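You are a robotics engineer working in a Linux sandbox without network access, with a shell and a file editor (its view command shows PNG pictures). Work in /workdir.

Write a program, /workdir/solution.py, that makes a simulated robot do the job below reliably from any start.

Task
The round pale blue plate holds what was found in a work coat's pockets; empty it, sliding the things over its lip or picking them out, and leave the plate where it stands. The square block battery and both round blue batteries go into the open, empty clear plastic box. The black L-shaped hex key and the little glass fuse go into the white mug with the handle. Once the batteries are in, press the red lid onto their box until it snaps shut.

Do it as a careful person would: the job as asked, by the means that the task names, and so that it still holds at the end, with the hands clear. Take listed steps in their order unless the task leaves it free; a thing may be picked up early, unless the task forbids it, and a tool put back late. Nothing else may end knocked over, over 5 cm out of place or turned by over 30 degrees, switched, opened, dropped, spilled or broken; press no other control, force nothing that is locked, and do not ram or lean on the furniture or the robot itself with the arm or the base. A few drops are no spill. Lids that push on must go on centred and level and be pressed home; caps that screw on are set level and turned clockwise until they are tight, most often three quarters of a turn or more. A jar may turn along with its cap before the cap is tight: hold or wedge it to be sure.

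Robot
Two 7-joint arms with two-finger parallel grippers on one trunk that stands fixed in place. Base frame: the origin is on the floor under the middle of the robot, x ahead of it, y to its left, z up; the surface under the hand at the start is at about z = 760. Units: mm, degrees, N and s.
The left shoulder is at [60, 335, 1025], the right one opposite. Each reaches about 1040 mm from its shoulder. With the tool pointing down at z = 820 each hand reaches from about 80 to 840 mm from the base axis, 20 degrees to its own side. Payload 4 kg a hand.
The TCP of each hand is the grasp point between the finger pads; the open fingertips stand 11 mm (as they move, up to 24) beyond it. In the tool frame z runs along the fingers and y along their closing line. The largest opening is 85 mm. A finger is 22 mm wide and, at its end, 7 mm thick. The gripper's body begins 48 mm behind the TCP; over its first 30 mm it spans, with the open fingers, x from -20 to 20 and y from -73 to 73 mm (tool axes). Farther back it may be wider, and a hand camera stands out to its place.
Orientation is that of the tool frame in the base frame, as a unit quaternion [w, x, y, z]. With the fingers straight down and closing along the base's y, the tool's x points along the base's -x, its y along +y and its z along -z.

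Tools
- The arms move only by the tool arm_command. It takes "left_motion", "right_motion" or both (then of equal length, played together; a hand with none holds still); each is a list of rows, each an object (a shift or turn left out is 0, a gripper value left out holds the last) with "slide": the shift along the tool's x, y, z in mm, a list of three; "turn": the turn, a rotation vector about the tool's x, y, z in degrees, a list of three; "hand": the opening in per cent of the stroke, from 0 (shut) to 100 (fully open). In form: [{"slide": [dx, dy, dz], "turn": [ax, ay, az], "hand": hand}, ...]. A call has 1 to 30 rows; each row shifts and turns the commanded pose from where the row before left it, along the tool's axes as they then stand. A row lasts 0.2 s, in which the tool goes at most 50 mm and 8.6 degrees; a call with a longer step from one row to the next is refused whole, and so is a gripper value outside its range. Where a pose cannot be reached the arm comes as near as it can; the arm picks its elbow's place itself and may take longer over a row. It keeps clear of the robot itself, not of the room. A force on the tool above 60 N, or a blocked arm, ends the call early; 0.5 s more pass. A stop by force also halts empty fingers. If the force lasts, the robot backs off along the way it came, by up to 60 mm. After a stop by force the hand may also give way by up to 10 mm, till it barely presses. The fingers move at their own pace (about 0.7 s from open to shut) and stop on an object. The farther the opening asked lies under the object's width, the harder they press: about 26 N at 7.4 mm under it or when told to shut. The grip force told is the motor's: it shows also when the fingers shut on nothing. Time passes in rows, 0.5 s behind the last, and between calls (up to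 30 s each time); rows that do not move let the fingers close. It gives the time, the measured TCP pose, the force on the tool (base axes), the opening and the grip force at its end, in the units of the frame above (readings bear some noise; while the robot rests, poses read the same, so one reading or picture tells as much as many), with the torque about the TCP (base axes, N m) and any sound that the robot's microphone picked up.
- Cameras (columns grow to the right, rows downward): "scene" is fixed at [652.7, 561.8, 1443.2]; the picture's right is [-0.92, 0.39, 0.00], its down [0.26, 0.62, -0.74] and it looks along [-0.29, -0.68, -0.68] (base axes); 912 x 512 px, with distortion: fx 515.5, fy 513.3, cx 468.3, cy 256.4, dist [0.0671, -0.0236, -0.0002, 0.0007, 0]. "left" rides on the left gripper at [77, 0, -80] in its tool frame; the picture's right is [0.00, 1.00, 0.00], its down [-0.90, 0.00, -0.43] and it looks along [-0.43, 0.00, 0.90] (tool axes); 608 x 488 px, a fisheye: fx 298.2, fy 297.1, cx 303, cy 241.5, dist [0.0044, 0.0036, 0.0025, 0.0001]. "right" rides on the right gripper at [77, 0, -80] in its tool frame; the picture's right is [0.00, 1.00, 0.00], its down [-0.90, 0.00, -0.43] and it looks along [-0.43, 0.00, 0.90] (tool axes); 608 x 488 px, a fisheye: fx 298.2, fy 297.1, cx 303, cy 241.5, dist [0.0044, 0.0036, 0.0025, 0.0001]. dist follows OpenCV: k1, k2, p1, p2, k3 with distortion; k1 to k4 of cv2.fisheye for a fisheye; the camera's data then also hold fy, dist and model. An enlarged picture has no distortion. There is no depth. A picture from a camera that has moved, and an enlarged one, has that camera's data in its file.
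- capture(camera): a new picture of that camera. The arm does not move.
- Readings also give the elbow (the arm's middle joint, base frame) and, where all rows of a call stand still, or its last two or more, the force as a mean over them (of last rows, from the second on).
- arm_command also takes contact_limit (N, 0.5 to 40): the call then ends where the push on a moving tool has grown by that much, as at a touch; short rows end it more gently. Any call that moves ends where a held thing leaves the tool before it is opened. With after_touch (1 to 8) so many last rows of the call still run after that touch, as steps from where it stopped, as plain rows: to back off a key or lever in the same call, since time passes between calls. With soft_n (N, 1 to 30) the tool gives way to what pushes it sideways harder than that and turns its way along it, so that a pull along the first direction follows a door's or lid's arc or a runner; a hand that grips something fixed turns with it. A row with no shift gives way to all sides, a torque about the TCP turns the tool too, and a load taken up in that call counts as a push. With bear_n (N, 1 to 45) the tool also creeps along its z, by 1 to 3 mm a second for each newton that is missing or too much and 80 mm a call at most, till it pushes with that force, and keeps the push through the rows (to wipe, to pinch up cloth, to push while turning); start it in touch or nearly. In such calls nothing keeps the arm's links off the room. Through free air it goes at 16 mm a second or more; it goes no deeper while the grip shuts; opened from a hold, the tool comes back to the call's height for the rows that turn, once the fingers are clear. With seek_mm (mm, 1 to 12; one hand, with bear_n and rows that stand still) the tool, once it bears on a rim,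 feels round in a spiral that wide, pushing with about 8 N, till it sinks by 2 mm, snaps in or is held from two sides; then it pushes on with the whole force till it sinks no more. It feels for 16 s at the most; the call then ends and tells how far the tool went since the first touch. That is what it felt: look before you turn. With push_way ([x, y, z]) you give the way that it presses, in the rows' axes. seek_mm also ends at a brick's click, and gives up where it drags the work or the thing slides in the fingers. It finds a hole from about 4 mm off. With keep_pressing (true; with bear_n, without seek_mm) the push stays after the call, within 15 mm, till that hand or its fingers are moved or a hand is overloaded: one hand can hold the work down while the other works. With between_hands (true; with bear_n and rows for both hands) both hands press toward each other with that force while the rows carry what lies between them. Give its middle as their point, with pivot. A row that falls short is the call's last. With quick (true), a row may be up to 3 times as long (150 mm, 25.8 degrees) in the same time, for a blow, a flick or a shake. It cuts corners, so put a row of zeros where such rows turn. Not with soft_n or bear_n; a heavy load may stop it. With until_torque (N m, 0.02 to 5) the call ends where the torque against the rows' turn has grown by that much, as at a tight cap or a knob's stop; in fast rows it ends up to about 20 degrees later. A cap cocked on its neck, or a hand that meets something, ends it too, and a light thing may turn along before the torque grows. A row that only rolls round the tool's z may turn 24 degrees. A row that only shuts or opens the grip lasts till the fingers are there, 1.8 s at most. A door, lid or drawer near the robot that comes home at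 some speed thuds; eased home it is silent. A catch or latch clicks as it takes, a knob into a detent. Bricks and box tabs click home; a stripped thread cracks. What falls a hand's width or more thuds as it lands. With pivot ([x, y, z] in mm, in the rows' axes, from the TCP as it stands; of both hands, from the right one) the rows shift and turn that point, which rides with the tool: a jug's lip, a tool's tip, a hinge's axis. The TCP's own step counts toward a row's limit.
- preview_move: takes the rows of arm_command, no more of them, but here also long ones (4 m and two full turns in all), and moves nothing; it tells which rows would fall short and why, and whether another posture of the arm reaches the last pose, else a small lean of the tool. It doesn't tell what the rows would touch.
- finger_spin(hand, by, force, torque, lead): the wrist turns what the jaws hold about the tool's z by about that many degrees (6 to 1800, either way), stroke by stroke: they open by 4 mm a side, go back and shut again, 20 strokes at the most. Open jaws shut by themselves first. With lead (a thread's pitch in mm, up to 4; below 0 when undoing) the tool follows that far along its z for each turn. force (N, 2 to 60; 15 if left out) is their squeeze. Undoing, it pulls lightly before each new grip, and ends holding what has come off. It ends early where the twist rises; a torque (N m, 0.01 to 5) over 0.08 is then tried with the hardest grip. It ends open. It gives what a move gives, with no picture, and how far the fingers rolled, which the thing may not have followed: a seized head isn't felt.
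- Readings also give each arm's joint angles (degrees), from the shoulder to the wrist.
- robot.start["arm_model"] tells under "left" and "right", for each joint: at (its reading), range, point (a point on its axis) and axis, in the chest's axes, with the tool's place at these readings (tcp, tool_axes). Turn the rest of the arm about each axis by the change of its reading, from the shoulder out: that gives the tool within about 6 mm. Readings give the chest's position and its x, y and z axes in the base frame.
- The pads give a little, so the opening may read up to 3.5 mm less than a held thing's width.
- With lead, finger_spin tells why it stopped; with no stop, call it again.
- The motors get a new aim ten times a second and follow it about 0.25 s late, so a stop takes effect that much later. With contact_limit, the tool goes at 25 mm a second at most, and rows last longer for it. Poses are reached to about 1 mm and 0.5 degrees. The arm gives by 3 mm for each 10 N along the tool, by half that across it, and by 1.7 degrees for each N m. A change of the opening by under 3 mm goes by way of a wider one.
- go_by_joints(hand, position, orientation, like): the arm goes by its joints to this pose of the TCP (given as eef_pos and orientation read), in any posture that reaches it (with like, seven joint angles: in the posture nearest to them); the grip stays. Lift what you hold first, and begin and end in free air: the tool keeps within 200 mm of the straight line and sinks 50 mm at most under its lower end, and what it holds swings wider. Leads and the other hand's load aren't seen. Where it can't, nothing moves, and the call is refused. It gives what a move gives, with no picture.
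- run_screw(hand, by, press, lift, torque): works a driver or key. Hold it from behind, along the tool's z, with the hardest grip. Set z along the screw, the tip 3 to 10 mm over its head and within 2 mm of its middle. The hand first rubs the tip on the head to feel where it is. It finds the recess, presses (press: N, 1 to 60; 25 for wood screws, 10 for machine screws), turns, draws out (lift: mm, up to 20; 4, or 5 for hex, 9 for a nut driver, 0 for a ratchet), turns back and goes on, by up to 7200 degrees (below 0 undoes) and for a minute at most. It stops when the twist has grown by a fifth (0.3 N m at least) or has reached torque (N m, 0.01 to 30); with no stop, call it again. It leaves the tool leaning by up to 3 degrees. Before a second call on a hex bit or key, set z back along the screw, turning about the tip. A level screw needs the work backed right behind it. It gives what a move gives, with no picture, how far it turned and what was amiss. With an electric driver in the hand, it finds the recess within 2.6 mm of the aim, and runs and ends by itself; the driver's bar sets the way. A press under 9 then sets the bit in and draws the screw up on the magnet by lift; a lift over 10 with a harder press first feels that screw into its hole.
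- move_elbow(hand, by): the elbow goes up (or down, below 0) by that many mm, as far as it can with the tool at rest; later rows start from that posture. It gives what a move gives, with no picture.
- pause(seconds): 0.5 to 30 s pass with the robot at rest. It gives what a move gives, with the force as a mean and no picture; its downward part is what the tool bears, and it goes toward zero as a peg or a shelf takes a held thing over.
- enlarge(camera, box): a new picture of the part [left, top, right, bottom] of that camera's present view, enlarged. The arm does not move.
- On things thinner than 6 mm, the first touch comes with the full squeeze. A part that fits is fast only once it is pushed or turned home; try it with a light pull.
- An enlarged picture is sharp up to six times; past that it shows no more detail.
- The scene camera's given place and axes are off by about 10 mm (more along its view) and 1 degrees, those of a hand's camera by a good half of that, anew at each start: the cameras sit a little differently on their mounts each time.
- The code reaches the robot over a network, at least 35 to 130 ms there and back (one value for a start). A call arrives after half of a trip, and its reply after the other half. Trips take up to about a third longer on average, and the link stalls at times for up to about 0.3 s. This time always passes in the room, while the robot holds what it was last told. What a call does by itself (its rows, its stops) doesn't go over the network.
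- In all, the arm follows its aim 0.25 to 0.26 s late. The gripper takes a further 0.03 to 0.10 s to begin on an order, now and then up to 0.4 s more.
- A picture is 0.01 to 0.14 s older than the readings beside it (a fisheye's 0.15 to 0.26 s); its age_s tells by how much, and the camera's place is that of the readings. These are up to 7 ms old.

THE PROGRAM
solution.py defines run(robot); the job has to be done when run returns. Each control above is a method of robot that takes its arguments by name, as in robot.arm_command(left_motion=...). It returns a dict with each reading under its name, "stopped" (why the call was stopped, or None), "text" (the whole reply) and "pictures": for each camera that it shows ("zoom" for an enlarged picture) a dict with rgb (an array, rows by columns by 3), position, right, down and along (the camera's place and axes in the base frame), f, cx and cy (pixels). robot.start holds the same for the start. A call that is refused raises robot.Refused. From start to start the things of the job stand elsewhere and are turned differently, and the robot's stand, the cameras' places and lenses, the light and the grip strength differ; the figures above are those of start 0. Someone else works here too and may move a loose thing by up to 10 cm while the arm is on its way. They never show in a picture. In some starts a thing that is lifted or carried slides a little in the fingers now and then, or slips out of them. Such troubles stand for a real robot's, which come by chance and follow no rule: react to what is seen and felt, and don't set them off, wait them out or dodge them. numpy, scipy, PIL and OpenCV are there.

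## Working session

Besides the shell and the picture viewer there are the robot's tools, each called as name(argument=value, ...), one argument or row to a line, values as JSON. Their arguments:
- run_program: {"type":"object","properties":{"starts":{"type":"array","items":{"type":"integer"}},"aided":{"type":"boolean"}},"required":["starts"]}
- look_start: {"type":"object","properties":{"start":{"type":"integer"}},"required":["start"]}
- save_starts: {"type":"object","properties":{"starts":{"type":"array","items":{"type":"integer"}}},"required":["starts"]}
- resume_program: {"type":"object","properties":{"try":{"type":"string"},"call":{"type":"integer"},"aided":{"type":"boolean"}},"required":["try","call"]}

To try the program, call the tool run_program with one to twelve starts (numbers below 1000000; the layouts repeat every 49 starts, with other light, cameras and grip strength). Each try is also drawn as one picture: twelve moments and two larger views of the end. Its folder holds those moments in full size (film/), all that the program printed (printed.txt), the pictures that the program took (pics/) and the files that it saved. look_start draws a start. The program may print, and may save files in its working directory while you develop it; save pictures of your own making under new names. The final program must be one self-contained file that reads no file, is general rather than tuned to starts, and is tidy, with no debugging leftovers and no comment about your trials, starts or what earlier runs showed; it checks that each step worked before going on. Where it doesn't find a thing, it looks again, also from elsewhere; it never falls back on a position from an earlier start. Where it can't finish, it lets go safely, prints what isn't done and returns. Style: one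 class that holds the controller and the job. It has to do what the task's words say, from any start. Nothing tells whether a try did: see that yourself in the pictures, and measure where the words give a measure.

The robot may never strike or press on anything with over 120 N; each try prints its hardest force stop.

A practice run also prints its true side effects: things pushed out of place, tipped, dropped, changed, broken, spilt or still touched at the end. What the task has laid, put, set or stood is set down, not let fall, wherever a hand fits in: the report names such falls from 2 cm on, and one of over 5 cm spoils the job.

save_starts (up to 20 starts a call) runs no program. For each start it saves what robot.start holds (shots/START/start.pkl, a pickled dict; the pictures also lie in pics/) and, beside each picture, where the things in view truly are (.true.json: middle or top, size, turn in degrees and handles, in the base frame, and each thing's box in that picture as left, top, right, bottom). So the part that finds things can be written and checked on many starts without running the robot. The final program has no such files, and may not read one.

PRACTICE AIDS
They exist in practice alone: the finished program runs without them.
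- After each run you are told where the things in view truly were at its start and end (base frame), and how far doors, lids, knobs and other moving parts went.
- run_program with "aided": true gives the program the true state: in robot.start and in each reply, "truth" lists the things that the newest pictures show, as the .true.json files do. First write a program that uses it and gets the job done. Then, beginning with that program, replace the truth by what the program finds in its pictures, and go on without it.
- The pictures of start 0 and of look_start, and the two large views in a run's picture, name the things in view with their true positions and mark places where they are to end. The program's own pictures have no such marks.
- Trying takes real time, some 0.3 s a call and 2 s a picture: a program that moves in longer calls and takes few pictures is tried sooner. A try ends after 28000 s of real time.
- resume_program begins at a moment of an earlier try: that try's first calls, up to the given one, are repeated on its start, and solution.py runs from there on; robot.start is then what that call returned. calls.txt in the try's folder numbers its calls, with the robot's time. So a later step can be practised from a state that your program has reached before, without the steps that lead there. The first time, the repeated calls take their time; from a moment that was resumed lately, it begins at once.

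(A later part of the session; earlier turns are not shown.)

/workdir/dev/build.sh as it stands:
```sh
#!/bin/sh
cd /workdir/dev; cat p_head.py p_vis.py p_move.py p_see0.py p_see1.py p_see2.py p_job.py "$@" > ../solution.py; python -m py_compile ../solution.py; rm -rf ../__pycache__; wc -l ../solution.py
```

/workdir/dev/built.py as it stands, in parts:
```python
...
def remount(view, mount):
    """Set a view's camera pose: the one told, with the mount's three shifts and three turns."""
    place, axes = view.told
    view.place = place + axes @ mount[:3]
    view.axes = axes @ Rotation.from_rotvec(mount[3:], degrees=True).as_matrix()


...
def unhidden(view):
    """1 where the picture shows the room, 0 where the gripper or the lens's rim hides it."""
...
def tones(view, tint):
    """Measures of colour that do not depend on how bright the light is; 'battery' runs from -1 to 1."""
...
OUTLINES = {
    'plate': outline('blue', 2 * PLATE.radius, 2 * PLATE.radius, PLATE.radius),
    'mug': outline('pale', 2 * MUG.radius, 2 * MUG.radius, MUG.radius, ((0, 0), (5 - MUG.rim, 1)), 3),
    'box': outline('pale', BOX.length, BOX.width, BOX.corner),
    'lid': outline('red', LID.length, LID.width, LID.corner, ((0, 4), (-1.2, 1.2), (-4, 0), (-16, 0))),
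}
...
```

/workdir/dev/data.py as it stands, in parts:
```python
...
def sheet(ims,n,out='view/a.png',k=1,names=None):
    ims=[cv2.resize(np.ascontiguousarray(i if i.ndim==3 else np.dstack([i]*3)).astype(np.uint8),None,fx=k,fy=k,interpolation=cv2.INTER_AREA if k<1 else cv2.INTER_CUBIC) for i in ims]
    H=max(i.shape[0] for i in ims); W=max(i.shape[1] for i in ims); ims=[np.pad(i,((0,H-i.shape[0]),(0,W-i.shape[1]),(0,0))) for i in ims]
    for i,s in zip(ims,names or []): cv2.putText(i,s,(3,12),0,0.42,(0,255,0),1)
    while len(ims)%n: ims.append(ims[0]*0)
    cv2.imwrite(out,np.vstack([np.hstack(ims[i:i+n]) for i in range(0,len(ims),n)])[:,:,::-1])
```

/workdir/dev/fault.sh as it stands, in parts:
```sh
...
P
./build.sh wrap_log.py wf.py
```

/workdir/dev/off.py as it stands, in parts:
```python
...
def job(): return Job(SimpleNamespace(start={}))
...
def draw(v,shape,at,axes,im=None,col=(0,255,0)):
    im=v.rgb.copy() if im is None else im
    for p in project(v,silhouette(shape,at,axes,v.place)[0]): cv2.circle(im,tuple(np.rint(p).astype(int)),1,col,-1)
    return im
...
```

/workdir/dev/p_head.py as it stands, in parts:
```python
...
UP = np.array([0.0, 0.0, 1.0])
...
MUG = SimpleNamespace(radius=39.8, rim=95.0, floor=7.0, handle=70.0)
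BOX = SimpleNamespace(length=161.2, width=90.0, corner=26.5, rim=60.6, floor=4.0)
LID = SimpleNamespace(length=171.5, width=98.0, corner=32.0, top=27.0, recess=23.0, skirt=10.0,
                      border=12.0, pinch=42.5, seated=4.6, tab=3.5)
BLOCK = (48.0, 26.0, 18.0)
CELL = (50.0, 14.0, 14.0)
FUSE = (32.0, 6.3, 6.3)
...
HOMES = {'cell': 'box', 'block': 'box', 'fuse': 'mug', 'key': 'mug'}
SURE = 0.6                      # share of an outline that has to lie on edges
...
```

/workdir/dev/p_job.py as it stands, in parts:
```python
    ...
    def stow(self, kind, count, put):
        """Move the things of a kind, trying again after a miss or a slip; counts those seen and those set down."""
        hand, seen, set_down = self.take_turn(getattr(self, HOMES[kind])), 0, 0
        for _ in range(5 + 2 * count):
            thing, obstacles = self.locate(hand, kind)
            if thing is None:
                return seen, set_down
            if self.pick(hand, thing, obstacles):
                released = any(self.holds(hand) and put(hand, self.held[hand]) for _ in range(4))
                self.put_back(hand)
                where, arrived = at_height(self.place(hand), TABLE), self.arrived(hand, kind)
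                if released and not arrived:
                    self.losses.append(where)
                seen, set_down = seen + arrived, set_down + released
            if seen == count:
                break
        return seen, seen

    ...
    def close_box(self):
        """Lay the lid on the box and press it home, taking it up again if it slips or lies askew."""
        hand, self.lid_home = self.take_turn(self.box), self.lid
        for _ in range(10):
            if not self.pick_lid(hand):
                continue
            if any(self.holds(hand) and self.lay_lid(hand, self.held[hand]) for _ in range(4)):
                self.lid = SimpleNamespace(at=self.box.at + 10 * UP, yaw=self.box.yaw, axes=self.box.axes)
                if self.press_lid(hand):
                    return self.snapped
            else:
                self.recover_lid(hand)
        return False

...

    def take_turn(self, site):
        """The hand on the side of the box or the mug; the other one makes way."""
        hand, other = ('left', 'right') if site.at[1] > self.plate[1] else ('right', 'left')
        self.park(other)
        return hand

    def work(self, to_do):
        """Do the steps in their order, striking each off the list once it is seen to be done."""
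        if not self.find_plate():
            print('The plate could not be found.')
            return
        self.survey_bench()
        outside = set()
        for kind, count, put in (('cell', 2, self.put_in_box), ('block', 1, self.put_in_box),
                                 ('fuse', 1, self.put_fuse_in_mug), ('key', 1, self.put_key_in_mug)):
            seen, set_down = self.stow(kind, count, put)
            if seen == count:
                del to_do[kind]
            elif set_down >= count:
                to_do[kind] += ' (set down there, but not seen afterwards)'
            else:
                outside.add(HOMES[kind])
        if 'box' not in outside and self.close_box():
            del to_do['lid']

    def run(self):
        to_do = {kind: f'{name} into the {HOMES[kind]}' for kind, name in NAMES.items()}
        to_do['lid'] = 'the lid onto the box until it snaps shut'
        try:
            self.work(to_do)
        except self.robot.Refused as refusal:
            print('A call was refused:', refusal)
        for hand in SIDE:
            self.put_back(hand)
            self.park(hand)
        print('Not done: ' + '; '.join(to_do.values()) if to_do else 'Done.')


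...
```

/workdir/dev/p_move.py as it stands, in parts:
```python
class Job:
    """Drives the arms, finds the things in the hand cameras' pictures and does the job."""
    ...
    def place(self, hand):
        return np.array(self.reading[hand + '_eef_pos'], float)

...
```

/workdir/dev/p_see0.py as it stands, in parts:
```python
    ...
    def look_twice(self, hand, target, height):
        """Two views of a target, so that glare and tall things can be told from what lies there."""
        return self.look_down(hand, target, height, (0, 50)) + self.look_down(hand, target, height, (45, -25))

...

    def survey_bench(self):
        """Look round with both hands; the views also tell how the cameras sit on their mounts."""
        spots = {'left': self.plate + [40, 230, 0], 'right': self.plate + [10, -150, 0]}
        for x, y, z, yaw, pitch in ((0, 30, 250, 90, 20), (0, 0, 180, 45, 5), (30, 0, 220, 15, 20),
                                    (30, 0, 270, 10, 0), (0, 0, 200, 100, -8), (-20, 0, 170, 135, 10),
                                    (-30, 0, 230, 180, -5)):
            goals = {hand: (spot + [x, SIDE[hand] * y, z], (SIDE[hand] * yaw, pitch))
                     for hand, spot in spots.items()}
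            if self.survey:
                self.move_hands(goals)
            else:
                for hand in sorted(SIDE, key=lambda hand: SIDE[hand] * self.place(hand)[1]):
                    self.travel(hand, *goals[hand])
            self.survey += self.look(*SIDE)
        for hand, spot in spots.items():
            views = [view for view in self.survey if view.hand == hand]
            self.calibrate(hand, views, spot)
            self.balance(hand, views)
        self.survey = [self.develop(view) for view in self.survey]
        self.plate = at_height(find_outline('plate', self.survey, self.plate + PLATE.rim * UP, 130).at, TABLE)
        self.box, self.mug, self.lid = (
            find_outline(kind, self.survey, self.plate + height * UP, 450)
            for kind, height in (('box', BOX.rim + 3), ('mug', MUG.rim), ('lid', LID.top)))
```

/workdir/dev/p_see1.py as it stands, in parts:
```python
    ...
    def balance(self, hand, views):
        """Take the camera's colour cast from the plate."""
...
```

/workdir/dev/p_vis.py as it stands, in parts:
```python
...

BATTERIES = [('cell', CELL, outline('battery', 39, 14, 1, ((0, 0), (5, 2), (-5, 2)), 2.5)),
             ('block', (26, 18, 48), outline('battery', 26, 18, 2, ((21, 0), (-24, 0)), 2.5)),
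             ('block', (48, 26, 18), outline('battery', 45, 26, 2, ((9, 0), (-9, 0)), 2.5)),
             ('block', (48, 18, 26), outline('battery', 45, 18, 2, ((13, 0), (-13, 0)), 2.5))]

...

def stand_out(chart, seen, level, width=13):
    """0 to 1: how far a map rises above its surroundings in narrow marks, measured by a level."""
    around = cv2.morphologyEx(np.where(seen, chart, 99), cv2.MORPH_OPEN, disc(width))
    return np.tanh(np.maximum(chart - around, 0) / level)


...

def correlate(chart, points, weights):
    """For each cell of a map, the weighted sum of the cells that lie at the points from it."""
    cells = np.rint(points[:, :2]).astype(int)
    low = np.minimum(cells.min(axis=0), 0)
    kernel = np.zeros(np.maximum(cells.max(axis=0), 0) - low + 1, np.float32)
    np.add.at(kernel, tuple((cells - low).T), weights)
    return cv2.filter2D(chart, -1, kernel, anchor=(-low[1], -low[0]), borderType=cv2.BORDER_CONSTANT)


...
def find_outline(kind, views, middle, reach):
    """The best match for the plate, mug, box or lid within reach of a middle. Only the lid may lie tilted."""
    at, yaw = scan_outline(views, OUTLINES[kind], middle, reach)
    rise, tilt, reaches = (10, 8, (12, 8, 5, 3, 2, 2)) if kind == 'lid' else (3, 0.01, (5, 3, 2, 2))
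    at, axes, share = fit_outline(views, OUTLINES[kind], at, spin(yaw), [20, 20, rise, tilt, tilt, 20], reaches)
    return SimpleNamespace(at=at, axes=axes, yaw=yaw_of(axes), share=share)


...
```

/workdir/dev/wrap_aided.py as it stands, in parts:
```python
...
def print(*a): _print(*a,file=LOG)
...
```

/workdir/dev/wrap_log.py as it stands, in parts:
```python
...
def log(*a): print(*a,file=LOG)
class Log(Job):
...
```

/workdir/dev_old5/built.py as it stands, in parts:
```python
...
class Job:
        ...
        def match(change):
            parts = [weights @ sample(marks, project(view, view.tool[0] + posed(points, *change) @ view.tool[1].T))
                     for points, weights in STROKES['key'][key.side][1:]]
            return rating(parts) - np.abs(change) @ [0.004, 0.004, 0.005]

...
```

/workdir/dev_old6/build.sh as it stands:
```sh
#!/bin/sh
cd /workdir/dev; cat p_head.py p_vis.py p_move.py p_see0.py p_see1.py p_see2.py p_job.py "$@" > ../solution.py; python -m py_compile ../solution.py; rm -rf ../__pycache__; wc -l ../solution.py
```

```bash
cd /workdir; for s in 4024 4029; do echo == $s; grep -n -B12 -A3 '^! lost key' runs/043_start$s/log.txt | cut -c1-170; done; echo; for d in runs/042_* runs/043_*; do echo $d $(grep -A400 'locate key' $d/log.txt | grep 'grip<take' | head -3 | awk '{for(i=1;i<=NF;i++) if($i=="w") printf "w%s g%s | ", $(i+1), $(i+3)}'); done
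```

```text
== 4024
152-# locate key 36 2 [  5.  -17.5   6.8] (95.0, 36.0, 5.0) 0 score 0.67 cost 0.3 clash -0.0 pitch 20 
153-  270.1 r pick<f                     [390.4 -39.6 915.2] [-90  20   0] w 85.2 g 0.0 Fz -0.9 
154-  271.4 r grip<pick                  [390.6 -39.3 915.2] [-90  20   0] w 14.9 g 0.1 Fz 0.5 
155-  280.6 r swing<pick                 [298.  -35.9 915. ] [-179   20    0] w 14.9 g 0.1 Fz -0.2 
156-  281.7 r pick<f                     [296.1 -36.  851.5] [180  20   0] w 14.9 g 0.1 Fz -0.3 
157-# again 38_pick_r [-1.  -0.1  0. ] -0.2 score 0.72 
158-  285.9 r settle<pick                [320.3 -36.  799.3] [180  20   0] w 14.9 g 0.0 Fz 0.3 
159-  286.7 r settle<pick                [319.4 -35.5 799.4] [180  20   0] w 14.9 g 0.1 Fz 0.4 
160-  289.6 r lower<pick                 [319.  -35.  790.7] [180  20   0] w 14.9 g 0.0 Fz 0.2 the force on the tool changed by as much as w
161-  290.7 r grip<take                  [319.4 -34.9 791. ] [180  20   0] w 5.7 g 40.7 Fz 1.4 
162-  292.1 r take<take                  [319.2 -34.8 810.8] [180  20   0] w 5.2 g 0.0 Fz 0.3 
163-  293.3 r grip<holds                 [319.2 -34.9 811.1] [180  20   0] w 0.0 g 34.6 Fz -0.8 the held thing left the tool; the commanded p
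164:! lost key [319.2 -34.9 811.1] 0.0 ['take', 'take']
165-  294.2 r grip<let_go                [319.2 -34.9 811.1] [180  20   0] w 15.0 g 0.0 Fz -0.6 
166-  295.6 r give_up<take               [319.  -34.1 871.3] [180  20   0] w 15.0 g 0.0 Fz 0.6 
167-! pick False
== 4029
152-  277.8 r grip<pick                  [391.1  11.  915.3] [-90  20   0] w 14.9 g 0.0 Fz 0.0 
153-  286.7 r swing<pick                 [295.3  13.5 914.5] [-179   20    0] w 14.9 g 0.1 Fz -0.1 
154-  287.9 r pick<f                     [294.4  13.5 852.5] [180  20   0] w 14.9 g 0.1 Fz 0.3 
155-# again 38_pick_r [ 0.  -0.1  0. ] -0.1 score 0.72 
156-  292.1 r settle<pick                [317.   13.  799.4] [180  20   0] w 14.9 g 0.0 Fz 0.3 
157-  295.0 r lower<pick                 [317.9  12.9 790.7] [180  20   0] w 14.9 g 0.1 Fz 0.8 the force on the tool changed by as much as w
158-  296.0 r grip<take                  [317.9  13.  790.9] [180  20   0] w 5.7 g 37.8 Fz 0.6 
159-  297.4 r take<take                  [317.7  13.1 810.2] [180  20   0] w 5.7 g 37.6 Fz -0.2 
160-# pick True
161-# deep [  35.6 -132.9   50.9] (np.int64(-75), 35) [-75.2  -1.9  -0. ] cost -3.1
162-  299.0 r carry<regrip_key           [318.2  14.2 915.1] [-180   20    0] w 0.0 g 31.9 Fz 0.2 
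163-  299.7 r swing<carry                [318.3  14.3 914.9] [-180   20    0] w 0.0 g 31.6 Fz -0.7 the held thing left the tool; the commanded p
164:! lost key [318.3  14.3 914.9] 0.0 ['carry', 'regrip_key']
165-! regrip_key False
166-! put_key_in_mug False
167-  301.3 r grip<look_down             [318.3  14.4 914.9] [-180   20    0] w 85.0 g 0.0 Fz 0.4 
--
176-# locate key 40 2 [-21.9 -22.9   6.8] (95.0, 36.0, 5.0) 345 score 0.67 cost 1.0 clash -0.0 pitch 20 
177-  330.2 r pick<f                     [392.7  10.2 915.5] [-90  20   0] w 85.0 g 0.0 Fz 1.0 
178-  331.6 r grip<pick                  [392.8  10.3 915.2] [-90  20   0] w 14.3 g 0.1 Fz 0.4 
179-  341.3 r swing<pick                 [273.   22.5 915.1] [165  20   0] w 14.3 g 0.1 Fz -0.4 
180-  342.5 r pick<f                     [273.   24.3 851.8] [164  20   0] w 14.3 g 0.1 Fz -0.6 
181-# again 42_pick_r [-1.5  0.2  0. ] -0.0 score 0.68 
182-  346.7 r settle<pick                [292.8  15.4 799.6] [164  20   0] w 14.3 g 0.1 Fz 0.4 
183-  347.5 r settle<pick                [293.2  16.3 800. ] [164  20   0] w 14.3 g 0.0 Fz 0.5 
184-  350.3 r lower<pick                 [293.7  15.6 791. ] [164  20   0] w 14.3 g 0.0 Fz 0.5 the force on the tool changed by as much as w
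185-  351.3 r grip<take                  [293.7  15.7 791. ] [164  20   0] w 5.9 g 37.5 Fz -0.8 
186-  352.7 r take<take                  [293.8  15.4 810.4] [164  20   0] w 4.9 g 0.0 Fz -0.4 
187-  353.9 r grip<holds                 [293.7  15.4 810.3] [164  20   0] w 0.0 g 31.9 Fz -0.3 the held thing left the tool; the commanded p
188:! lost key [293.7  15.4 810.3] 0.0 ['take', 'take']
189-  354.9 r grip<let_go                [293.7  15.4 810.3] [164  20   0] w 14.8 g 0.0 Fz -0.1 
190-  356.3 r give_up<take               [294.   16.2 870.7] [164  20   0] w 14.8 g 0.0 Fz -0.8 
191-! pick False

runs/042_start2990 w5.5 g31.8 | w6.1 g31.0 | w11.9 g31.3 |
runs/042_start2993 w5.6 g34.1 | w5.7 g34.3 | w11.9 g34.0 |
runs/042_start2998 w5.9 g20.9 | w5.9 g20.9 | w12.0 g22.1 |
runs/042_start3001 w6.2 g23.0 | w5.9 g23.0 | w12.2 g24.9 |
runs/042_start3005 w5.5 g32.7 | w5.8 g32.9 | w12.1 g33.6 |
runs/042_start3009 w5.8 g20.0 | w5.7 g20.1 | w12.2 g20.9 |
runs/042_start3012 w5.2 g33.8 | w6.0 g33.4 | w11.9 g34.7 |
runs/042_start3014 w5.9 g21.7 | w6.0 g22.0 | w11.8 g23.5 |
runs/042_start3018 w5.8 g34.8 | w6.0 g34.7 | w11.9 g34.5 |
runs/042_start3022 w5.7 g39.7 | w6.0 g39.3 | w12.0 g40.3 |
runs/042_start3025 w5.6 g30.6 | w6.2 g31.0 | w12.2 g32.8 |
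runs/042_start3027 w5.6 g22.8 | w6.0 g23.3 | w12.0 g24.1 |
runs/043_start4018 w6.0 g31.2 | w5.8 g30.8 | w12.1 g31.5 |
runs/043_start4020 w5.6 g32.0 | w5.8 g31.5 | w12.0 g33.4 |
runs/043_start4021 w6.2 g21.3 | w5.9 g21.5 | w12.2 g23.0 |
runs/043_start4023 w6.0 g27.1 | w6.1 g28.3 | w5.3 g27.5 |
runs/043_start4024 w5.7 g40.7 | w5.4 g40.8 | w5.8 g40.2 |
runs/043_start4025 w5.3 g38.9 | w5.9 g38.9 | w11.9 g40.5 |
runs/043_start4026 w6.0 g28.2 | w5.9 g28.7 | w12.0 g31.3 |
runs/043_start4028 w6.1 g18.3 | w6.1 g18.5 | w12.0 g18.9 |
runs/043_start4029 w5.7 g37.8 | w5.9 g37.5 | w5.4 g37.3 |
runs/043_start4031 w5.5 g38.6 | w5.9 g38.5 | w11.9 g40.9 |
runs/043_start4032 w5.9 g40.6 | w6.2 g40.3 | w11.9 g40.7 |
runs/043_start4033 w5.7 g38.8 | w5.9 g39.6 | w5.2 g39.0 |
```

```bash
cd /workdir; python - <<'E'
import glob,re
for f in sorted(glob.glob('runs/0[2-9]*/log.txt')):
    n=int(f[5:8])
    if n not in (28,29,31,38,39,40,42,43): continue
    L=open(f).read().splitlines(); t0=None;t=None
    for l in L:
        m=re.match(r'\s+([\d.]+) [lr] (\S+)',l)
        if m:
            t=float(m[1])
            if m[2].startswith('grip<take') or m[2].startswith('grip<pick') : t0=t
        if l.startswith('! lost'): print(f[5:-8],'dt %.1f'%(t-t0),l[2:90])
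E
ls runs | grep -E '^0(28|29|31|38|39|40|42|43)' | wc -l
```

```text
029_start104 dt 3.4 lost lid [ 516.3 -100.4  915.4] 0.0 ['carry', 'lay_lid']
031_start1003 dt 1.2 lost block [378.9 -54.8 835.1] 17.6 ['pick', 'f']
031_start1003 dt 1.2 lost key [315.6 -34.8 810.4] 0.0 ['pick', 'f']
031_start1003 dt 4.8 lost lid [563.8 118.5 913. ] 0.3 ['carry', 'lay_lid']
038_start2012 dt 2.5 lost lid [517.8 -97.8 830.2] 0.0 ['take', 'pick_lid']
038_start2020 dt 2.3 lost lid [517.3 -48.5 829.9] 0.0 ['take', 'pick_lid']
038_start2028 dt 33.9 lost key [ 340.  -398.   856.5] 0.0 ['put_key_in_mug', 'f']
040_start2020 dt 2.6 lost block [378.2  -3.2 834.1] 10.1 ['take', 'take']
040_start2020 dt 2.5 lost key [368.2 -22.2 810. ] 0.2 ['take', 'take']
040_start2020 dt 3.5 lost key [364.9 -17.4 915.4] 0.0 ['carry', 'regrip_key']
040_start4 dt 6.8 lost fuse [ 465.5 -333.5  931.1] 2.1 ['carry', 'aim_at_mug']
040_start8 dt 4.2 lost block [ 380.1 -103.1  915.4] 9.0 ['carry', 'put_in_box']
043_start4023 dt 2.5 lost key [ 348.8 -152.2  833.7] 0.0 ['take', 'take']
043_start4024 dt 2.6 lost key [319.2 -34.9 811.1] 0.0 ['take', 'take']
043_start4029 dt 3.7 lost key [318.3  14.3 914.9] 0.0 ['carry', 'regrip_key']
043_start4029 dt 2.6 lost key [293.7  15.4 810.3] 0.0 ['take', 'take']
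043_start4033 dt 2.5 lost key [ 383.9 -150.5  830.6] 0.1 ['take', 'take']
63
```

```bash
cd /workdir/dev; python - <<'E'
def sub(f,a,b):
    s=open(f).read(); assert s.count(a)==1,(f,a,s.count(a)); open(f,'w').write(s.replace(a,b))
sub('p_vis.py',"def stand_out(chart, seen, level, width=13):","def stand_out(values, seen, level, width=13):")
sub('p_vis.py',"np.where(seen, chart, 99)","np.where(seen, values, 99)")
sub('p_vis.py',"np.maximum(chart - around, 0)","np.maximum(values - around, 0)")
sub('p_vis.py',"def correlate(chart, points, weights):","def correlate(values, points, weights):")
sub('p_vis.py',"cv2.filter2D(chart, -1,","cv2.filter2D(values, -1,")
sub('p_job.py',"""        except self.robot.Refused as refusal:
            print('A call was refused:', refusal)
""","""        except (self.robot.Refused, ValueError, cv2.error) as error:
            print('The job broke off:', error)
""")
E
./build.sh; cd ..; python - <<'E'
import ast,re,collections
src=open('solution.py').read(); t=ast.parse(src)
names=collections.Counter(n.id for n in ast.walk(t) if isinstance(n,ast.Name) and isinstance(n.ctx,ast.Load))
attrs=collections.Counter(n.attr for n in ast.walk(t) if isinstance(n,ast.Attribute) and isinstance(n.ctx,ast.Load))
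for n in t.body:
    if isinstance(n,ast.FunctionDef) and not names[n.name]: print('unused fn',n.name)
    if isinstance(n,ast.Assign):
        for x in ast.walk(n.targets[0]):
            if isinstance(x,ast.Name) and not names[x.id]: print('unused const',x.id)
    if isinstance(n,(ast.Import,ast.ImportFrom)):
        for a in n.names:
            if not names[a.asname or a.name]: print('unused import',a.name)
    if isinstance(n,ast.ClassDef):
        for m in n.body:
            if isinstance(m,ast.FunctionDef) and not attrs[m.name]: print('unused method',m.name)
for n in ast.walk(t):
    if isinstance(n,ast.Call) and getattr(n.func,'id','')=='SimpleNamespace':
        for k in n.keywords:
            if not attrs[k.arg]: print('unused field',k.arg,n.lineno)
    if isinstance(n,ast.Attribute) and isinstance(n.ctx,ast.Store) and not attrs[n.attr]: print('unused attr',n.attr,n.lineno)
    if isinstance(n,ast.FunctionDef):
        loads={x.id for x in ast.walk(n) if isinstance(x,ast.Name) and isinstance(x.ctx,ast.Load)}
        for x in ast.walk(n):
            if isinstance(x,ast.Name) and isinstance(x.ctx,ast.Store) and x.id not in loads and x.id!='_': print('unused local',n.name,x.id)
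        for a in n.args.args:
            if a.arg not in loads: print('unused arg',n.name,a.arg)
for ns in ('PLATE','MUG','BOX','LID','PROP'):
    m=re.search(ns+r' = SimpleNamespace\((.*?)\)',src,re.S)
    for k in re.findall(r'(\w+)=',m[1]):
        if ns+'.'+k not in src: print('unused',ns,k)
L=src.split('\n')
for i in range(len(L)-2):
    if L[i]==L[i+1]=='' and L[i+2].startswith(' '): print('double blank',i+1)
    if re.match(r'    (def |@|# ---)',L[i+1]) and L[i]!='' and not L[i].strip().startswith('@'): print('no blank',i+2)
    if L[i]!=L[i].rstrip() or len(L[i])>120: print('ws/long',i+1)
print([l.strip() for l in L if '#' in l and '-----' not in l])
E
```

```text
1274 ../solution.py
unused const BLOCK
unused method __init__
unused fn run
["CLEAR = TABLE + 155             # the TCP's height on its ways over the bench", 'TIP = 24.0                      # from the TCP to the ends of nearly shut fingers', "FINGER = 11.0                   # half of a finger's width", 'MAST = 150.0                    # how far the wrist stays from the mast between the arms', "EASY_YAW = 115.0                # the middle of the left wrist's range; the right one's is the opposite", '# Shapes of the things; heights count from what they stand on.', "PROP = SimpleNamespace(bend=52.0, slope=22.0, grip=22.0)    # the key as it lies over the plate's lip", 'SURE = 0.6                      # share of an outline that has to lie on edges', "if kind == 'key':       # a free end that lies over the plate's lip does not show in the maps", 'thing = before      # found here twice, so it has not gone but is hidden from this side', 'grasp.place = grasp.place - PROP.bend * heading(grasp.angles[0])    # if put back, it goes into the plate']
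```

```bash
cd /workdir; python - <<'E'
import glob,re
import numpy as np
R=[]
for f in sorted(glob.glob('runs/0[2-9]*/log.txt')):
    for l in open(f):
        if l.startswith('# plate'):
            m=re.findall(r", (-?\d+), ([\d.]+)\)",l)
            if len(m)==3: R.append([float(x[1]) for x in m])
R=np.array(R); print(len(R)); print(np.sort(R,axis=0)[:8]); print(np.median(R,axis=0))
S={}
for f in sorted(glob.glob('runs/04[23]*/log.txt')):
    for l in open(f):
        m=re.match(r'[#!] update \d+_(\w+)_[lr] (\w+) (\w+).*share ([\d.]+) moved ([\d.]+)',l)
        if m: S.setdefault((m[1],m[2]),[]).append((float(m[4]),float(m[5])))
for k,v in S.items():
    v=np.array(v); print(k,len(v),'share min %.2f med %.2f'%(v[:,0].min(),np.median(v[:,0])),'moved max',v[:,1].max())
E
```

```text
85
[[0.83 0.79 0.85]
 [0.84 0.8  0.9 ]
 [0.85 0.8  0.9 ]
 [0.85 0.82 0.91]
 [0.85 0.83 0.92]
 [0.86 0.83 0.92]
 [0.86 0.83 0.92]
 [0.86 0.83 0.92]]
[0.9  0.9  0.95]
('put_in_box', 'box') 72 share min 0.89 med 0.98 moved max 1.8
('arrived', 'box') 72 share min 0.95 med 1.00 moved max 1.2
('aim_at_mug', 'mug') 48 share min 0.80 med 0.95 moved max 1.6
('arrived', 'mug') 51 share min 0.79 med 0.98 moved max 1.0
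('pick_lid', 'lid') 24 share min 1.00 med 1.00 moved max 2.2
('lay_lid', 'box') 24 share min 0.89 med 0.99 moved max 1.6
('press_lid', 'lid') 24 share min 0.95 med 1.00 moved max 4.2
```

```bash
cd /workdir/dev; python - <<'E'
def sub(f,a,b,n=1):
    s=open(f).read(); assert s.count(a)==n,(f,a,s.count(a)); open(f,'w').write(s.replace(a,b))
sub('p_head.py',"BLOCK = (48.0, 26.0, 18.0)\n","")
sub('p_vis.py',"""}


BATTERIES = [""","""}

# The ways in which a battery can lie: its kind, its size and the outline of its blue part.
BATTERIES = [""")
sub('p_see0.py','''        self.box, self.mug, self.lid = (
            find_outline(kind, self.survey, self.plate + height * UP, 450)
            for kind, height in (('box', BOX.rim + 3), ('mug', MUG.rim), ('lid', LID.top)))
''','''
    def find_site(self, kind, height):
        """Find the box, mug or lid in the survey, or else from high over either side of the plate."""
        views = self.survey
        for side in (1, -1, None):
            site = find_outline(kind, views, self.plate + height * UP, 450)
            if site.share > SURE:
                setattr(self, kind, site)
                return True
            if side:
                spot = self.plate + [0, 200 * side, 0]
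                views = self.look_twice(self.take_turn(spot), spot, 300)
        return False
''')
sub('p_job.py','''    def take_turn(self, site):
        """The hand on the side of the box or the mug; the other one makes way."""
        hand, other = ('left', 'right') if site.at[1] > self.plate[1] else ('right', 'left')''',
'''    def take_turn(self, place):
        """The hand on whose side of the plate a place lies; the other one makes way."""
        hand, other = ('left', 'right') if place[1] > self.plate[1] else ('right', 'left')''')
sub('p_job.py',"self.take_turn(getattr(self, HOMES[kind]))","self.take_turn(getattr(self, HOMES[kind]).at)")
sub('p_job.py',"self.take_turn(self.box), self.lid","self.take_turn(self.box.at), self.lid")
sub('p_job.py','''        self.survey_bench()
        outside''','''        self.survey_bench()
        for kind, height in (('box', BOX.rim + 3), ('mug', MUG.rim), ('lid', LID.top)):
            if not self.find_site(kind, height):
                print(f'The {kind} could not be found.')
                return
        outside''')
sub('wrap_log.py',"""    def survey_bench(self):
        Job.survey_bench(self); log('# plate',self.plate,*[(k,getattr(self,k).at,round(getattr(self,k).yaw),round(float(getattr(self,k).share),2)) for k in('box','mug','lid')])
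""","""    def find_site(self,kind,height):
        n=self.n; r=Job.find_site(self,kind,height); t=getattr(self,kind)
        log('#' if r and n==self.n else '!','site',kind,self.n-n,self.plate,*((t.at,round(t.yaw),round(float(t.share),2)) if r else ())); return r
""")
E
cat > wrap_site.py <<'E'

class Site(Log):
    def find_site(self,kind,height):
        keep=self.survey; self.survey=[v for v in keep if v.hand==('right' if kind=='box' else 'left')][1:2]
        for v in self.survey: f=v.free; v.free=f*0
        r=Log.find_site(self,kind,height)
        for v in self.survey: v.free=f
        self.survey=keep; return r
    def stow(self,*a): return 0,0
MAIN=Site
E
grep -n "take_turn\|survey_bench" *.py | grep -v '^p_\|^e[0-9]\|built' ; ./build.sh wrap_log.py wrap_site.py
```

```text
1373 ../solution.py
```

run_program(
  starts=[12,4,16],
  aided=true,
)

```text
start 12: the program ran to its end; ended at 77 s after 57 calls; force stops 0; side effects: none; picture: runs/044_start12/film.png
truly, at the start (base frame, mm): block battery middle [579.0, -53.0, 788.0], turned -90.0 degrees; food box middle [655.0, 289.0, 797.0], turned -96.0 degrees; aa battery middle [528.0, 6.0, 771.0], turned -94.0 degrees; aa battery middle [497.0, -32.0, 772.0], turned -88.0 degrees; glass fuse middle [589.0, 17.0, 767.0], turned -90.0 degrees; mug middle [480.0, -341.0, 807.0], turned -19.0 degrees; hex key middle [551.0, -20.0, 767.0], turned 0.0 degrees; precision screwdriver middle [427.0, 184.0, 772.0], turned 10.0 degrees; cross bit middle [424.0, 242.0, 775.0], turned 10.0 degrees; screwdriver swivel cap middle [430.0, 117.0, 769.0], turned to 0.0 degrees (shut 0.0, open 360.0); old toothbrush middle [448.0, 251.0, 771.0], turned -79.0 degrees; thin black cable middle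 [473.0, 100.0, 763.0]; tweezer leaf middle [490.0, 311.0, 767.0], turned to 3.2 degrees (shut 3.0, open 0.0); bent tweezers middle [495.0, 319.0, 763.0], turned 41.0 degrees; black extension lead middle [601.0, 122.0, 765.0]; plate middle [547.0, -18.0, 774.0], turned -90.0 degrees
truly, at the end (base frame, mm): block battery middle [579.0, -53.0, 788.0], turned -90.0 degrees; food box middle [655.0, 289.0, 797.0], turned -96.0 degrees; aa battery middle [528.0, 6.0, 771.0], turned -94.0 degrees; aa battery middle [497.0, -32.0, 772.0], turned -88.0 degrees; glass fuse middle [589.0, 17.0, 767.0], turned -90.0 degrees; mug middle [480.0, -341.0, 807.0], turned -19.0 degrees; hex key middle [551.0, -20.0, 767.0], turned 0.0 degrees; charging port plate middle [447.0, 382.0, 769.0], turned -90.0 degrees; speaker module middle [444.0, 397.0, 767.0], turned -90.0 degrees; screen flex cable middle [494.0, 378.0, 770.0], turned -90.0 degrees; board flex cable middle [493.0, 399.0, 770.0], turned -90.0 degrees; phone battery middle [495.0, 397.0, 768.0], turned -90.0 degrees; sensor ribbon middle [511.0, 453.0, 775.0]; tweezer leaf middle [490.0, 311.0, 767.0], turned to 3.2 degrees (shut 3.0, open 0.0); bent tweezers middle [495.0, 319.0, 763.0], turned 41.0 degrees; opened phone middle [507.0, 397.0, 767.0], turned -90.0 degrees
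truly, parts that move: screwdriver swivel cap turns from 0 (shut) to 360 (open) degrees: 0 at the start, 0 to 0 on the way, 0 at the end; tweezer leaf turns from 3 (shut) to 0 (open) degrees: 3.2 at the start, 3.2 to 3.2 on the way, 3.2 at the end; kitchen scale tare button slides from 0 (shut) to 2 (open) mm: -0 at the start, -0 to -0 on the way, -0 at the end
Not done: the round batteries into the box; the block battery into the box; the glass fuse into the mug; the hex key into the mug; the lid onto the box until it snaps shut

start 4: the program ran to its end; ended at 67 s after 50 calls; force stops 0; side effects: none; picture: runs/044_start4/film.png
truly, at the start (base frame, mm): block battery middle [529.0, -3.0, 788.0], turned -90.0 degrees; food box middle [590.0, 340.0, 797.0], turned -90.0 degrees; aa battery middle [478.0, 56.0, 771.0], turned -94.0 degrees; aa battery middle [447.0, 18.0, 772.0], turned -88.0 degrees; glass fuse middle [539.0, 67.0, 767.0], turned -90.0 degrees; mug middle [405.0, -309.0, 807.0], turned 91.0 degrees; hex key middle [501.0, 30.0, 767.0], turned 0.0 degrees; cross bit middle [374.0, 292.0, 775.0], turned 10.0 degrees; precision screwdriver middle [377.0, 234.0, 772.0], turned 10.0 degrees; old toothbrush middle [398.0, 301.0, 771.0], turned -79.0 degrees; screwdriver swivel cap middle [380.0, 167.0, 769.0], turned to 0.0 degrees (shut 0.0, open 360.0); plate middle [497.0, 32.0, 774.0], turned -90.0 degrees; thin black cable middle [423.0, 150.0, 763.0]; tweezer leaf middle [440.0, 361.0, 767.0], turned to 3.2 degrees (shut 3.0, open 0.0); brown wire middle [379.0, -31.0, 762.0]; white wire middle [372.0, -38.0, 762.0]
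truly, at the end (base frame, mm): block battery middle [529.0, -3.0, 788.0], turned -90.0 degrees; food box middle [590.0, 340.0, 797.0], turned -90.0 degrees; aa battery middle [478.0, 56.0, 771.0], turned -94.0 degrees; aa battery middle [447.0, 18.0, 772.0], turned -88.0 degrees; glass fuse middle [539.0, 67.0, 767.0], turned -90.0 degrees; mug middle [405.0, -309.0, 807.0], turned 91.0 degrees; hex key middle [501.0, 30.0, 767.0], turned 0.0 degrees; charging port plate middle [397.0, 432.0, 769.0], turned -90.0 degrees; tweezer leaf middle [440.0, 361.0, 767.0], turned to 3.2 degrees (shut 3.0, open 0.0); screen flex cable middle [444.0, 428.0, 770.0], turned -90.0 degrees; old toothbrush middle [398.0, 301.0, 771.0], turned -79.0 degrees; bent tweezers middle [445.0, 369.0, 763.0], turned 41.0 degrees; cross bit middle [374.0, 292.0, 775.0], turned 10.0 degrees; speaker module middle [394.0, 447.0, 767.0], turned -90.0 degrees; board flex cable middle [443.0, 449.0, 770.0], turned -90.0 degrees; phone battery middle [445.0, 447.0, 768.0], turned -90.0 degrees
truly, parts that move: screwdriver swivel cap turns from 0 (shut) to 360 (open) degrees: 0 at the start, 0 to 0 on the way, 0 at the end; tweezer leaf turns from 3 (shut) to 0 (open) degrees: 3.2 at the start, 3.2 to 3.2 on the way, 3.2 at the end; kitchen scale tare button slides from 0 (shut) to 2 (open) mm: -0 at the start, -0 to -0 on the way, -0 at the end
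The mug could not be found.
Not done: the round batteries into the box; the block battery into the box; the glass fuse into the mug; the hex key into the mug; the lid onto the box until it snaps shut

start 16: the program ran to its end; ended at 83 s after 57 calls; force stops 0; side effects: none; picture: runs/044_start16/film.png
truly, at the start (base frame, mm): block battery middle [379.0, -53.0, 788.0], turned -90.0 degrees; food box middle [455.0, 296.0, 797.0], turned 171.0 degrees; aa battery middle [328.0, 8.0, 771.0], turned -94.0 degrees; aa battery middle [297.0, -32.0, 772.0], turned -88.0 degrees; glass fuse middle [389.0, 17.0, 767.0], turned -90.0 degrees; mug middle [333.0, -325.0, 807.0], turned 27.0 degrees; hex key middle [351.0, -20.0, 767.0], turned 0.0 degrees; spudger middle [564.0, 362.0, 762.0], turned -81.0 degrees; alcohol dispenser middle [640.0, 140.0, 801.0], turned -90.0 degrees; clean cotton swab middle [623.0, 273.0, 762.0], turned -4.0 degrees; clean cotton swab middle [627.0, 256.0, 762.0], turned -7.0 degrees; black extension lead middle [401.0, 122.0, 765.0]; clean cotton swab middle [630.0, 241.0, 762.0], turned -10.0 degrees; flex bracket middle [336.0, 388.0, 770.0], turned -90.0 degrees; used cotton swab middle [409.0, 437.0, 765.0], turned -69.0 degrees; tweezer leaf middle [290.0, 311.0, 767.0], turned to 3.2 degrees (shut 3.0, open 0.0)
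truly, at the end (base frame, mm): block battery middle [379.0, -53.0, 788.0], turned -90.0 degrees; food box middle [455.0, 296.0, 797.0], turned 171.0 degrees; aa battery middle [328.0, 8.0, 771.0], turned -94.0 degrees; aa battery middle [297.0, -32.0, 772.0], turned -88.0 degrees; glass fuse middle [389.0, 17.0, 767.0], turned -90.0 degrees; mug middle [333.0, -325.0, 807.0], turned 27.0 degrees; hex key middle [351.0, -20.0, 767.0], turned 0.0 degrees; kitchen scale tare button middle [484.0, -345.0, 779.0], slid to -0.0 (shut 0.0, open 2.0); flex bracket middle [336.0, 388.0, 770.0], turned -90.0 degrees; used cotton swab middle [409.0, 437.0, 765.0], turned -69.0 degrees; silicone repair mat middle [368.0, 428.0, 763.0], turned -90.0 degrees; opened phone middle [307.0, 397.0, 767.0], turned -90.0 degrees; sensor ribbon middle [311.0, 453.0, 775.0]; screen flex cable middle [294.0, 378.0, 770.0], turned -90.0 degrees; board flex cable middle [293.0, 399.0, 770.0], turned -90.0 degrees; syringe middle [423.0, 477.0, 771.0], turned -4.0 degrees
truly, parts that move: tweezer leaf turns from 3 (shut) to 0 (open) degrees: 3.2 at the start, 3.2 to 3.2 on the way, 3.2 at the end; kitchen scale tare button slides from 0 (shut) to 2 (open) mm: -0 at the start, -0 to -0 on the way, -0 at the end; screwdriver swivel cap turns from 0 (shut) to 360 (open) degrees: 0 at the start, 0 to 0 on the way, 0 at the end
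Not done: the round batteries into the box; the block battery into the box; the glass fuse into the mug; the hex key into the mug; the lid onto the box until it snaps shut
```

```bash
cd /workdir; grep '^[!#]' runs/044_*/log.txt; ls runs/044_start4/*.pkl | tail -14; sed -n 1,60p dev/data.py; sed -n 1,40p dev/off.py
```

```text
runs/044_start12/log.txt:! site box 2 [546.9 -16.3 760. ] [654.9 287.6 825.6] 83 0.96
runs/044_start12/log.txt:! site mug 4 [546.9 -16.3 760. ] [ 463.2 -336.3  855.1] 0 0.9
runs/044_start12/log.txt:! site lid 2 [546.9 -16.3 760. ] [ 756.5 -100.2  789.1] 86 0.92
runs/044_start16/log.txt:! site box 2 [346.9 -15.  760. ] [454.1 295.6 827.7] 171 0.98
runs/044_start16/log.txt:! site mug 4 [346.9 -15.  760. ] [ 316.7 -332.8  854.9] 0 0.72
runs/044_start16/log.txt:! site lid 2 [346.9 -15.  760. ] [558.7 -99.4 786.5] 86 0.94
runs/044_start4/log.txt:! site box 2 [496.3  32.6 760. ] [589.4 339.1 825.8] 90 0.7
runs/044_start4/log.txt:! site mug 4 [496.3  32.6 760. ]
runs/044_start4/v08_survey_bench_l.pkl
runs/044_start4/v09_survey_bench_r.pkl
runs/044_start4/v10_survey_bench_l.pkl
runs/044_start4/v11_survey_bench_r.pkl
runs/044_start4/v12_survey_bench_l.pkl
runs/044_start4/v13_survey_bench_r.pkl
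runs/044_start4/v14_survey_bench_l.pkl
runs/044_start4/v15_survey_bench_r.pkl
runs/044_start4/v16_find_site_l.pkl
runs/044_start4/v17_find_site_l.pkl
runs/044_start4/v18_find_site_l.pkl
runs/044_start4/v19_find_site_l.pkl
runs/044_start4/v20_find_site_r.pkl
runs/044_start4/v21_find_site_r.pkl
import pickle,glob,cv2,numpy as np,os
from types import SimpleNamespace
def load(f):
    d=pickle.load(open(f,'rb')); d['rgb']=np.ascontiguousarray(cv2.imdecode(d['rgb'],1)[:,:,::-1]); v=SimpleNamespace(**d); v.run=f.split('/')[-2]; return v
def views(run,pat='*'): return [load(f) for f in sorted(glob.glob(f'{run}/v[0-9]*_{pat}.pkl'),key=lambda f:int(os.path.basename(f)[1:].split('_')[0]))]
def sheet(ims,n,out='view/a.png',k=1,names=None):
    ims=[cv2.resize(np.ascontiguousarray(i if i.ndim==3 else np.dstack([i]*3)).astype(np.uint8),None,fx=k,fy=k,interpolation=cv2.INTER_AREA if k<1 else cv2.INTER_CUBIC) for i in ims]
    H=max(i.shape[0] for i in ims); W=max(i.shape[1] for i in ims); ims=[np.pad(i,((0,H-i.shape[0]),(0,W-i.shape[1]),(0,0))) for i in ims]
    for i,s in zip(ims,names or []): cv2.putText(i,s,(3,12),0,0.42,(0,255,0),1)
    while len(ims)%n: ims.append(ims[0]*0)
    cv2.imwrite(out,np.vstack([np.hstack(ims[i:i+n]) for i in range(0,len(ims),n)])[:,:,::-1])
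"""offline harness"""
import sys,os,time,glob,pickle; sys.path.insert(0,'/workdir/dev')
from data import *
PARTS=['p_head','p_vis','p_move','p_see0','p_see1','p_see2','p_job']
src=''.join(open(f'/workdir/dev/{p}.py').read() for p in PARTS if os.path.exists(f'/workdir/dev/{p}.py'))
open('/workdir/dev/built.py','w').write(src)
from built import *
np.set_printoptions(precision=1,suppress=True,linewidth=200)
RUNS=sorted(r for r in glob.glob('/workdir/runs/0[2-9]*') if glob.glob(r+'/v02*') and '025_start69' not in r and '025_start107' not in r)
def job(): return Job(SimpleNamespace(start={}))
def true_plate(V):
    for v in V:
        if 'plate' in v.known: return at_height(v.known['plate']['centre'],TABLE)
    return at_height(np.array(V[0].known['block battery']['centre'])-[31.5,-35,0],TABLE)
def setup(run):
    V=views(run); J=job(); J.plate=true_plate(V); c=run+'/mount.pkl'
    for v in V: remount(v,np.zeros(6)); v.free=unhidden(v)
    J.survey=[v for v in V if 'survey' in v.tag]
    if os.path.exists(c): J.mount=pickle.load(open(c,'rb'))
    else:
        for h,s in (('left',[40,230,0]),('right',[10,-150,0])):
            t=time.time(); J.calibrate(h,[v for v in J.survey if v.hand==h],J.plate+s)
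            print(run[-12:],h,J.mount[h].round(2).tolist(),round(time.time()-t,1))
        pickle.dump(J.mount,open(c,'wb'))
    for v in V: remount(v,J.mount[v.hand]); v.free=unhidden(v)
    T=next(v.known['food box'] for v in V if 'food box' in v.known); J.box=SimpleNamespace(at=at_height(T['centre'],826.6),yaw=T['yaw'],axes=spin(T['yaw']))
    T=next(v.known['mug'] for v in V if 'mug' in v.known); J.mug=SimpleNamespace(at=at_height(T['centre'],855)-17*heading(T['yaw']),yaw=0,axes=spin(0))
    T=next((v.known['lid'] for v in V if 'lid' in v.known)); J.lid=SimpleNamespace(at=at_height(T['centre'],787),yaw=T['yaw'],axes=spin(T['yaw']))
    for h in SIDE: J.balance(h,[v for v in J.survey if v.hand==h])
    for v in V: v.tones=tones(v,J.tint[v.hand])
    return J,V
def tagged(V,*t): return [v for v in V if any(x in v.tag for x in t)]

def truth(v,name):
    c=[x for x in v.truth if x['name']==name]; return c[0] if c else v.known.get(name)
def draw(v,shape,at,axes,im=None,col=(0,255,0)):
    im=v.rgb.copy() if im is None else im
    for p in project(v,silhouette(shape,at,axes,v.place)[0]): cv2.circle(im,tuple(np.rint(p).astype(int)),1,col,-1)
    return im
TN={'block':'block battery','cell':'aa battery','fuse':'glass fuse','key':'hex key'}
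```

```bash
cd /workdir/dev; python - <<'E'
from off import *
V=views('/workdir/runs/044_start4'); J=job(); J.plate=np.array([496.3,32.6,760])
for v in V: remount(v,V[-1].mount if v.hand=='right' else V[16].mount); v.free=unhidden(v)
J.balance('right',[v for v in V[:16] if v.hand=='right' and 'survey' in v.tag])
W=V[-2:]
for v in W: v.tones=tones(v,J.tint['right'])
s=find_outline('mug',W,J.plate+95*UP,450); print(s.at,s.share)
t=find_outline('mug',W,np.array([405,-326,855.]),6); print(t.at,t.share)
sheet([draw(v,OUTLINES['mug'],t.at,t.axes,draw(v,OUTLINES['mug'],s.at,s.axes,col=(255,0,0))) for v in W],2,'../view/a.png')
E
```

```text
[ 376.5 -191.9  853.8] 0.25161290322580643
[ 403.2 -326.8  855.4] 0.9054054054054054
```

View /workdir/view/a.png

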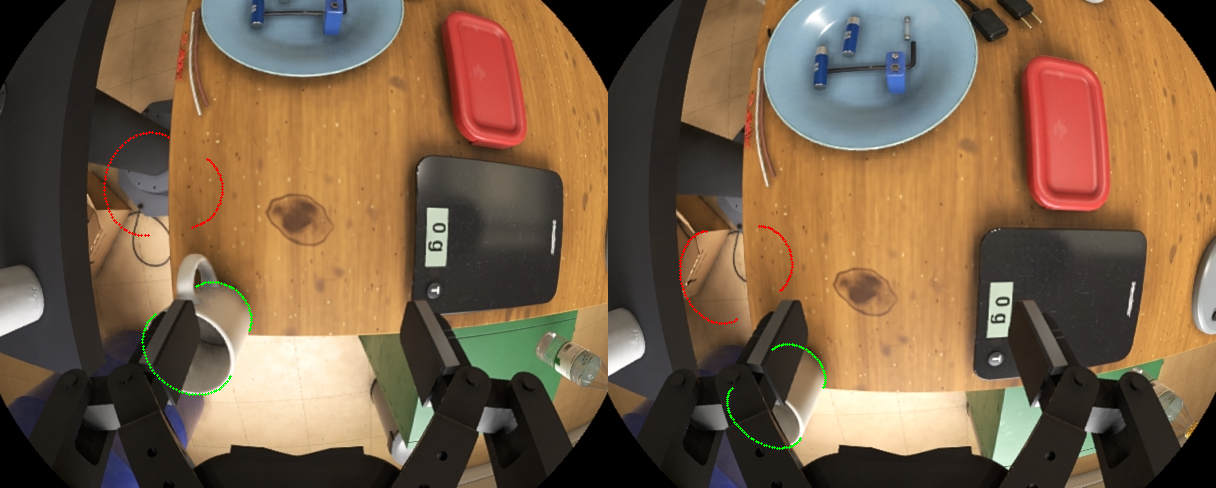

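```bash
cd /workdir/dev; python - <<'E'
def sub(f,a,b,n=1):
    s=open(f).read(); assert s.count(a)==n,(f,a,s.count(a)); open(f,'w').write(s.replace(a,b))
sub('p_see0.py',"for side in (1, -1, None):","for aside in (180, -180, -320, 320, None):")
sub('p_see0.py',"""            if side:
                spot = self.plate + [0, 200 * side, 0]""","""            if aside:
                spot = self.plate + [0, aside, 0]""")
E
./build.sh wrap_log.py wrap_site.py
```

```text
1373 ../solution.py
```

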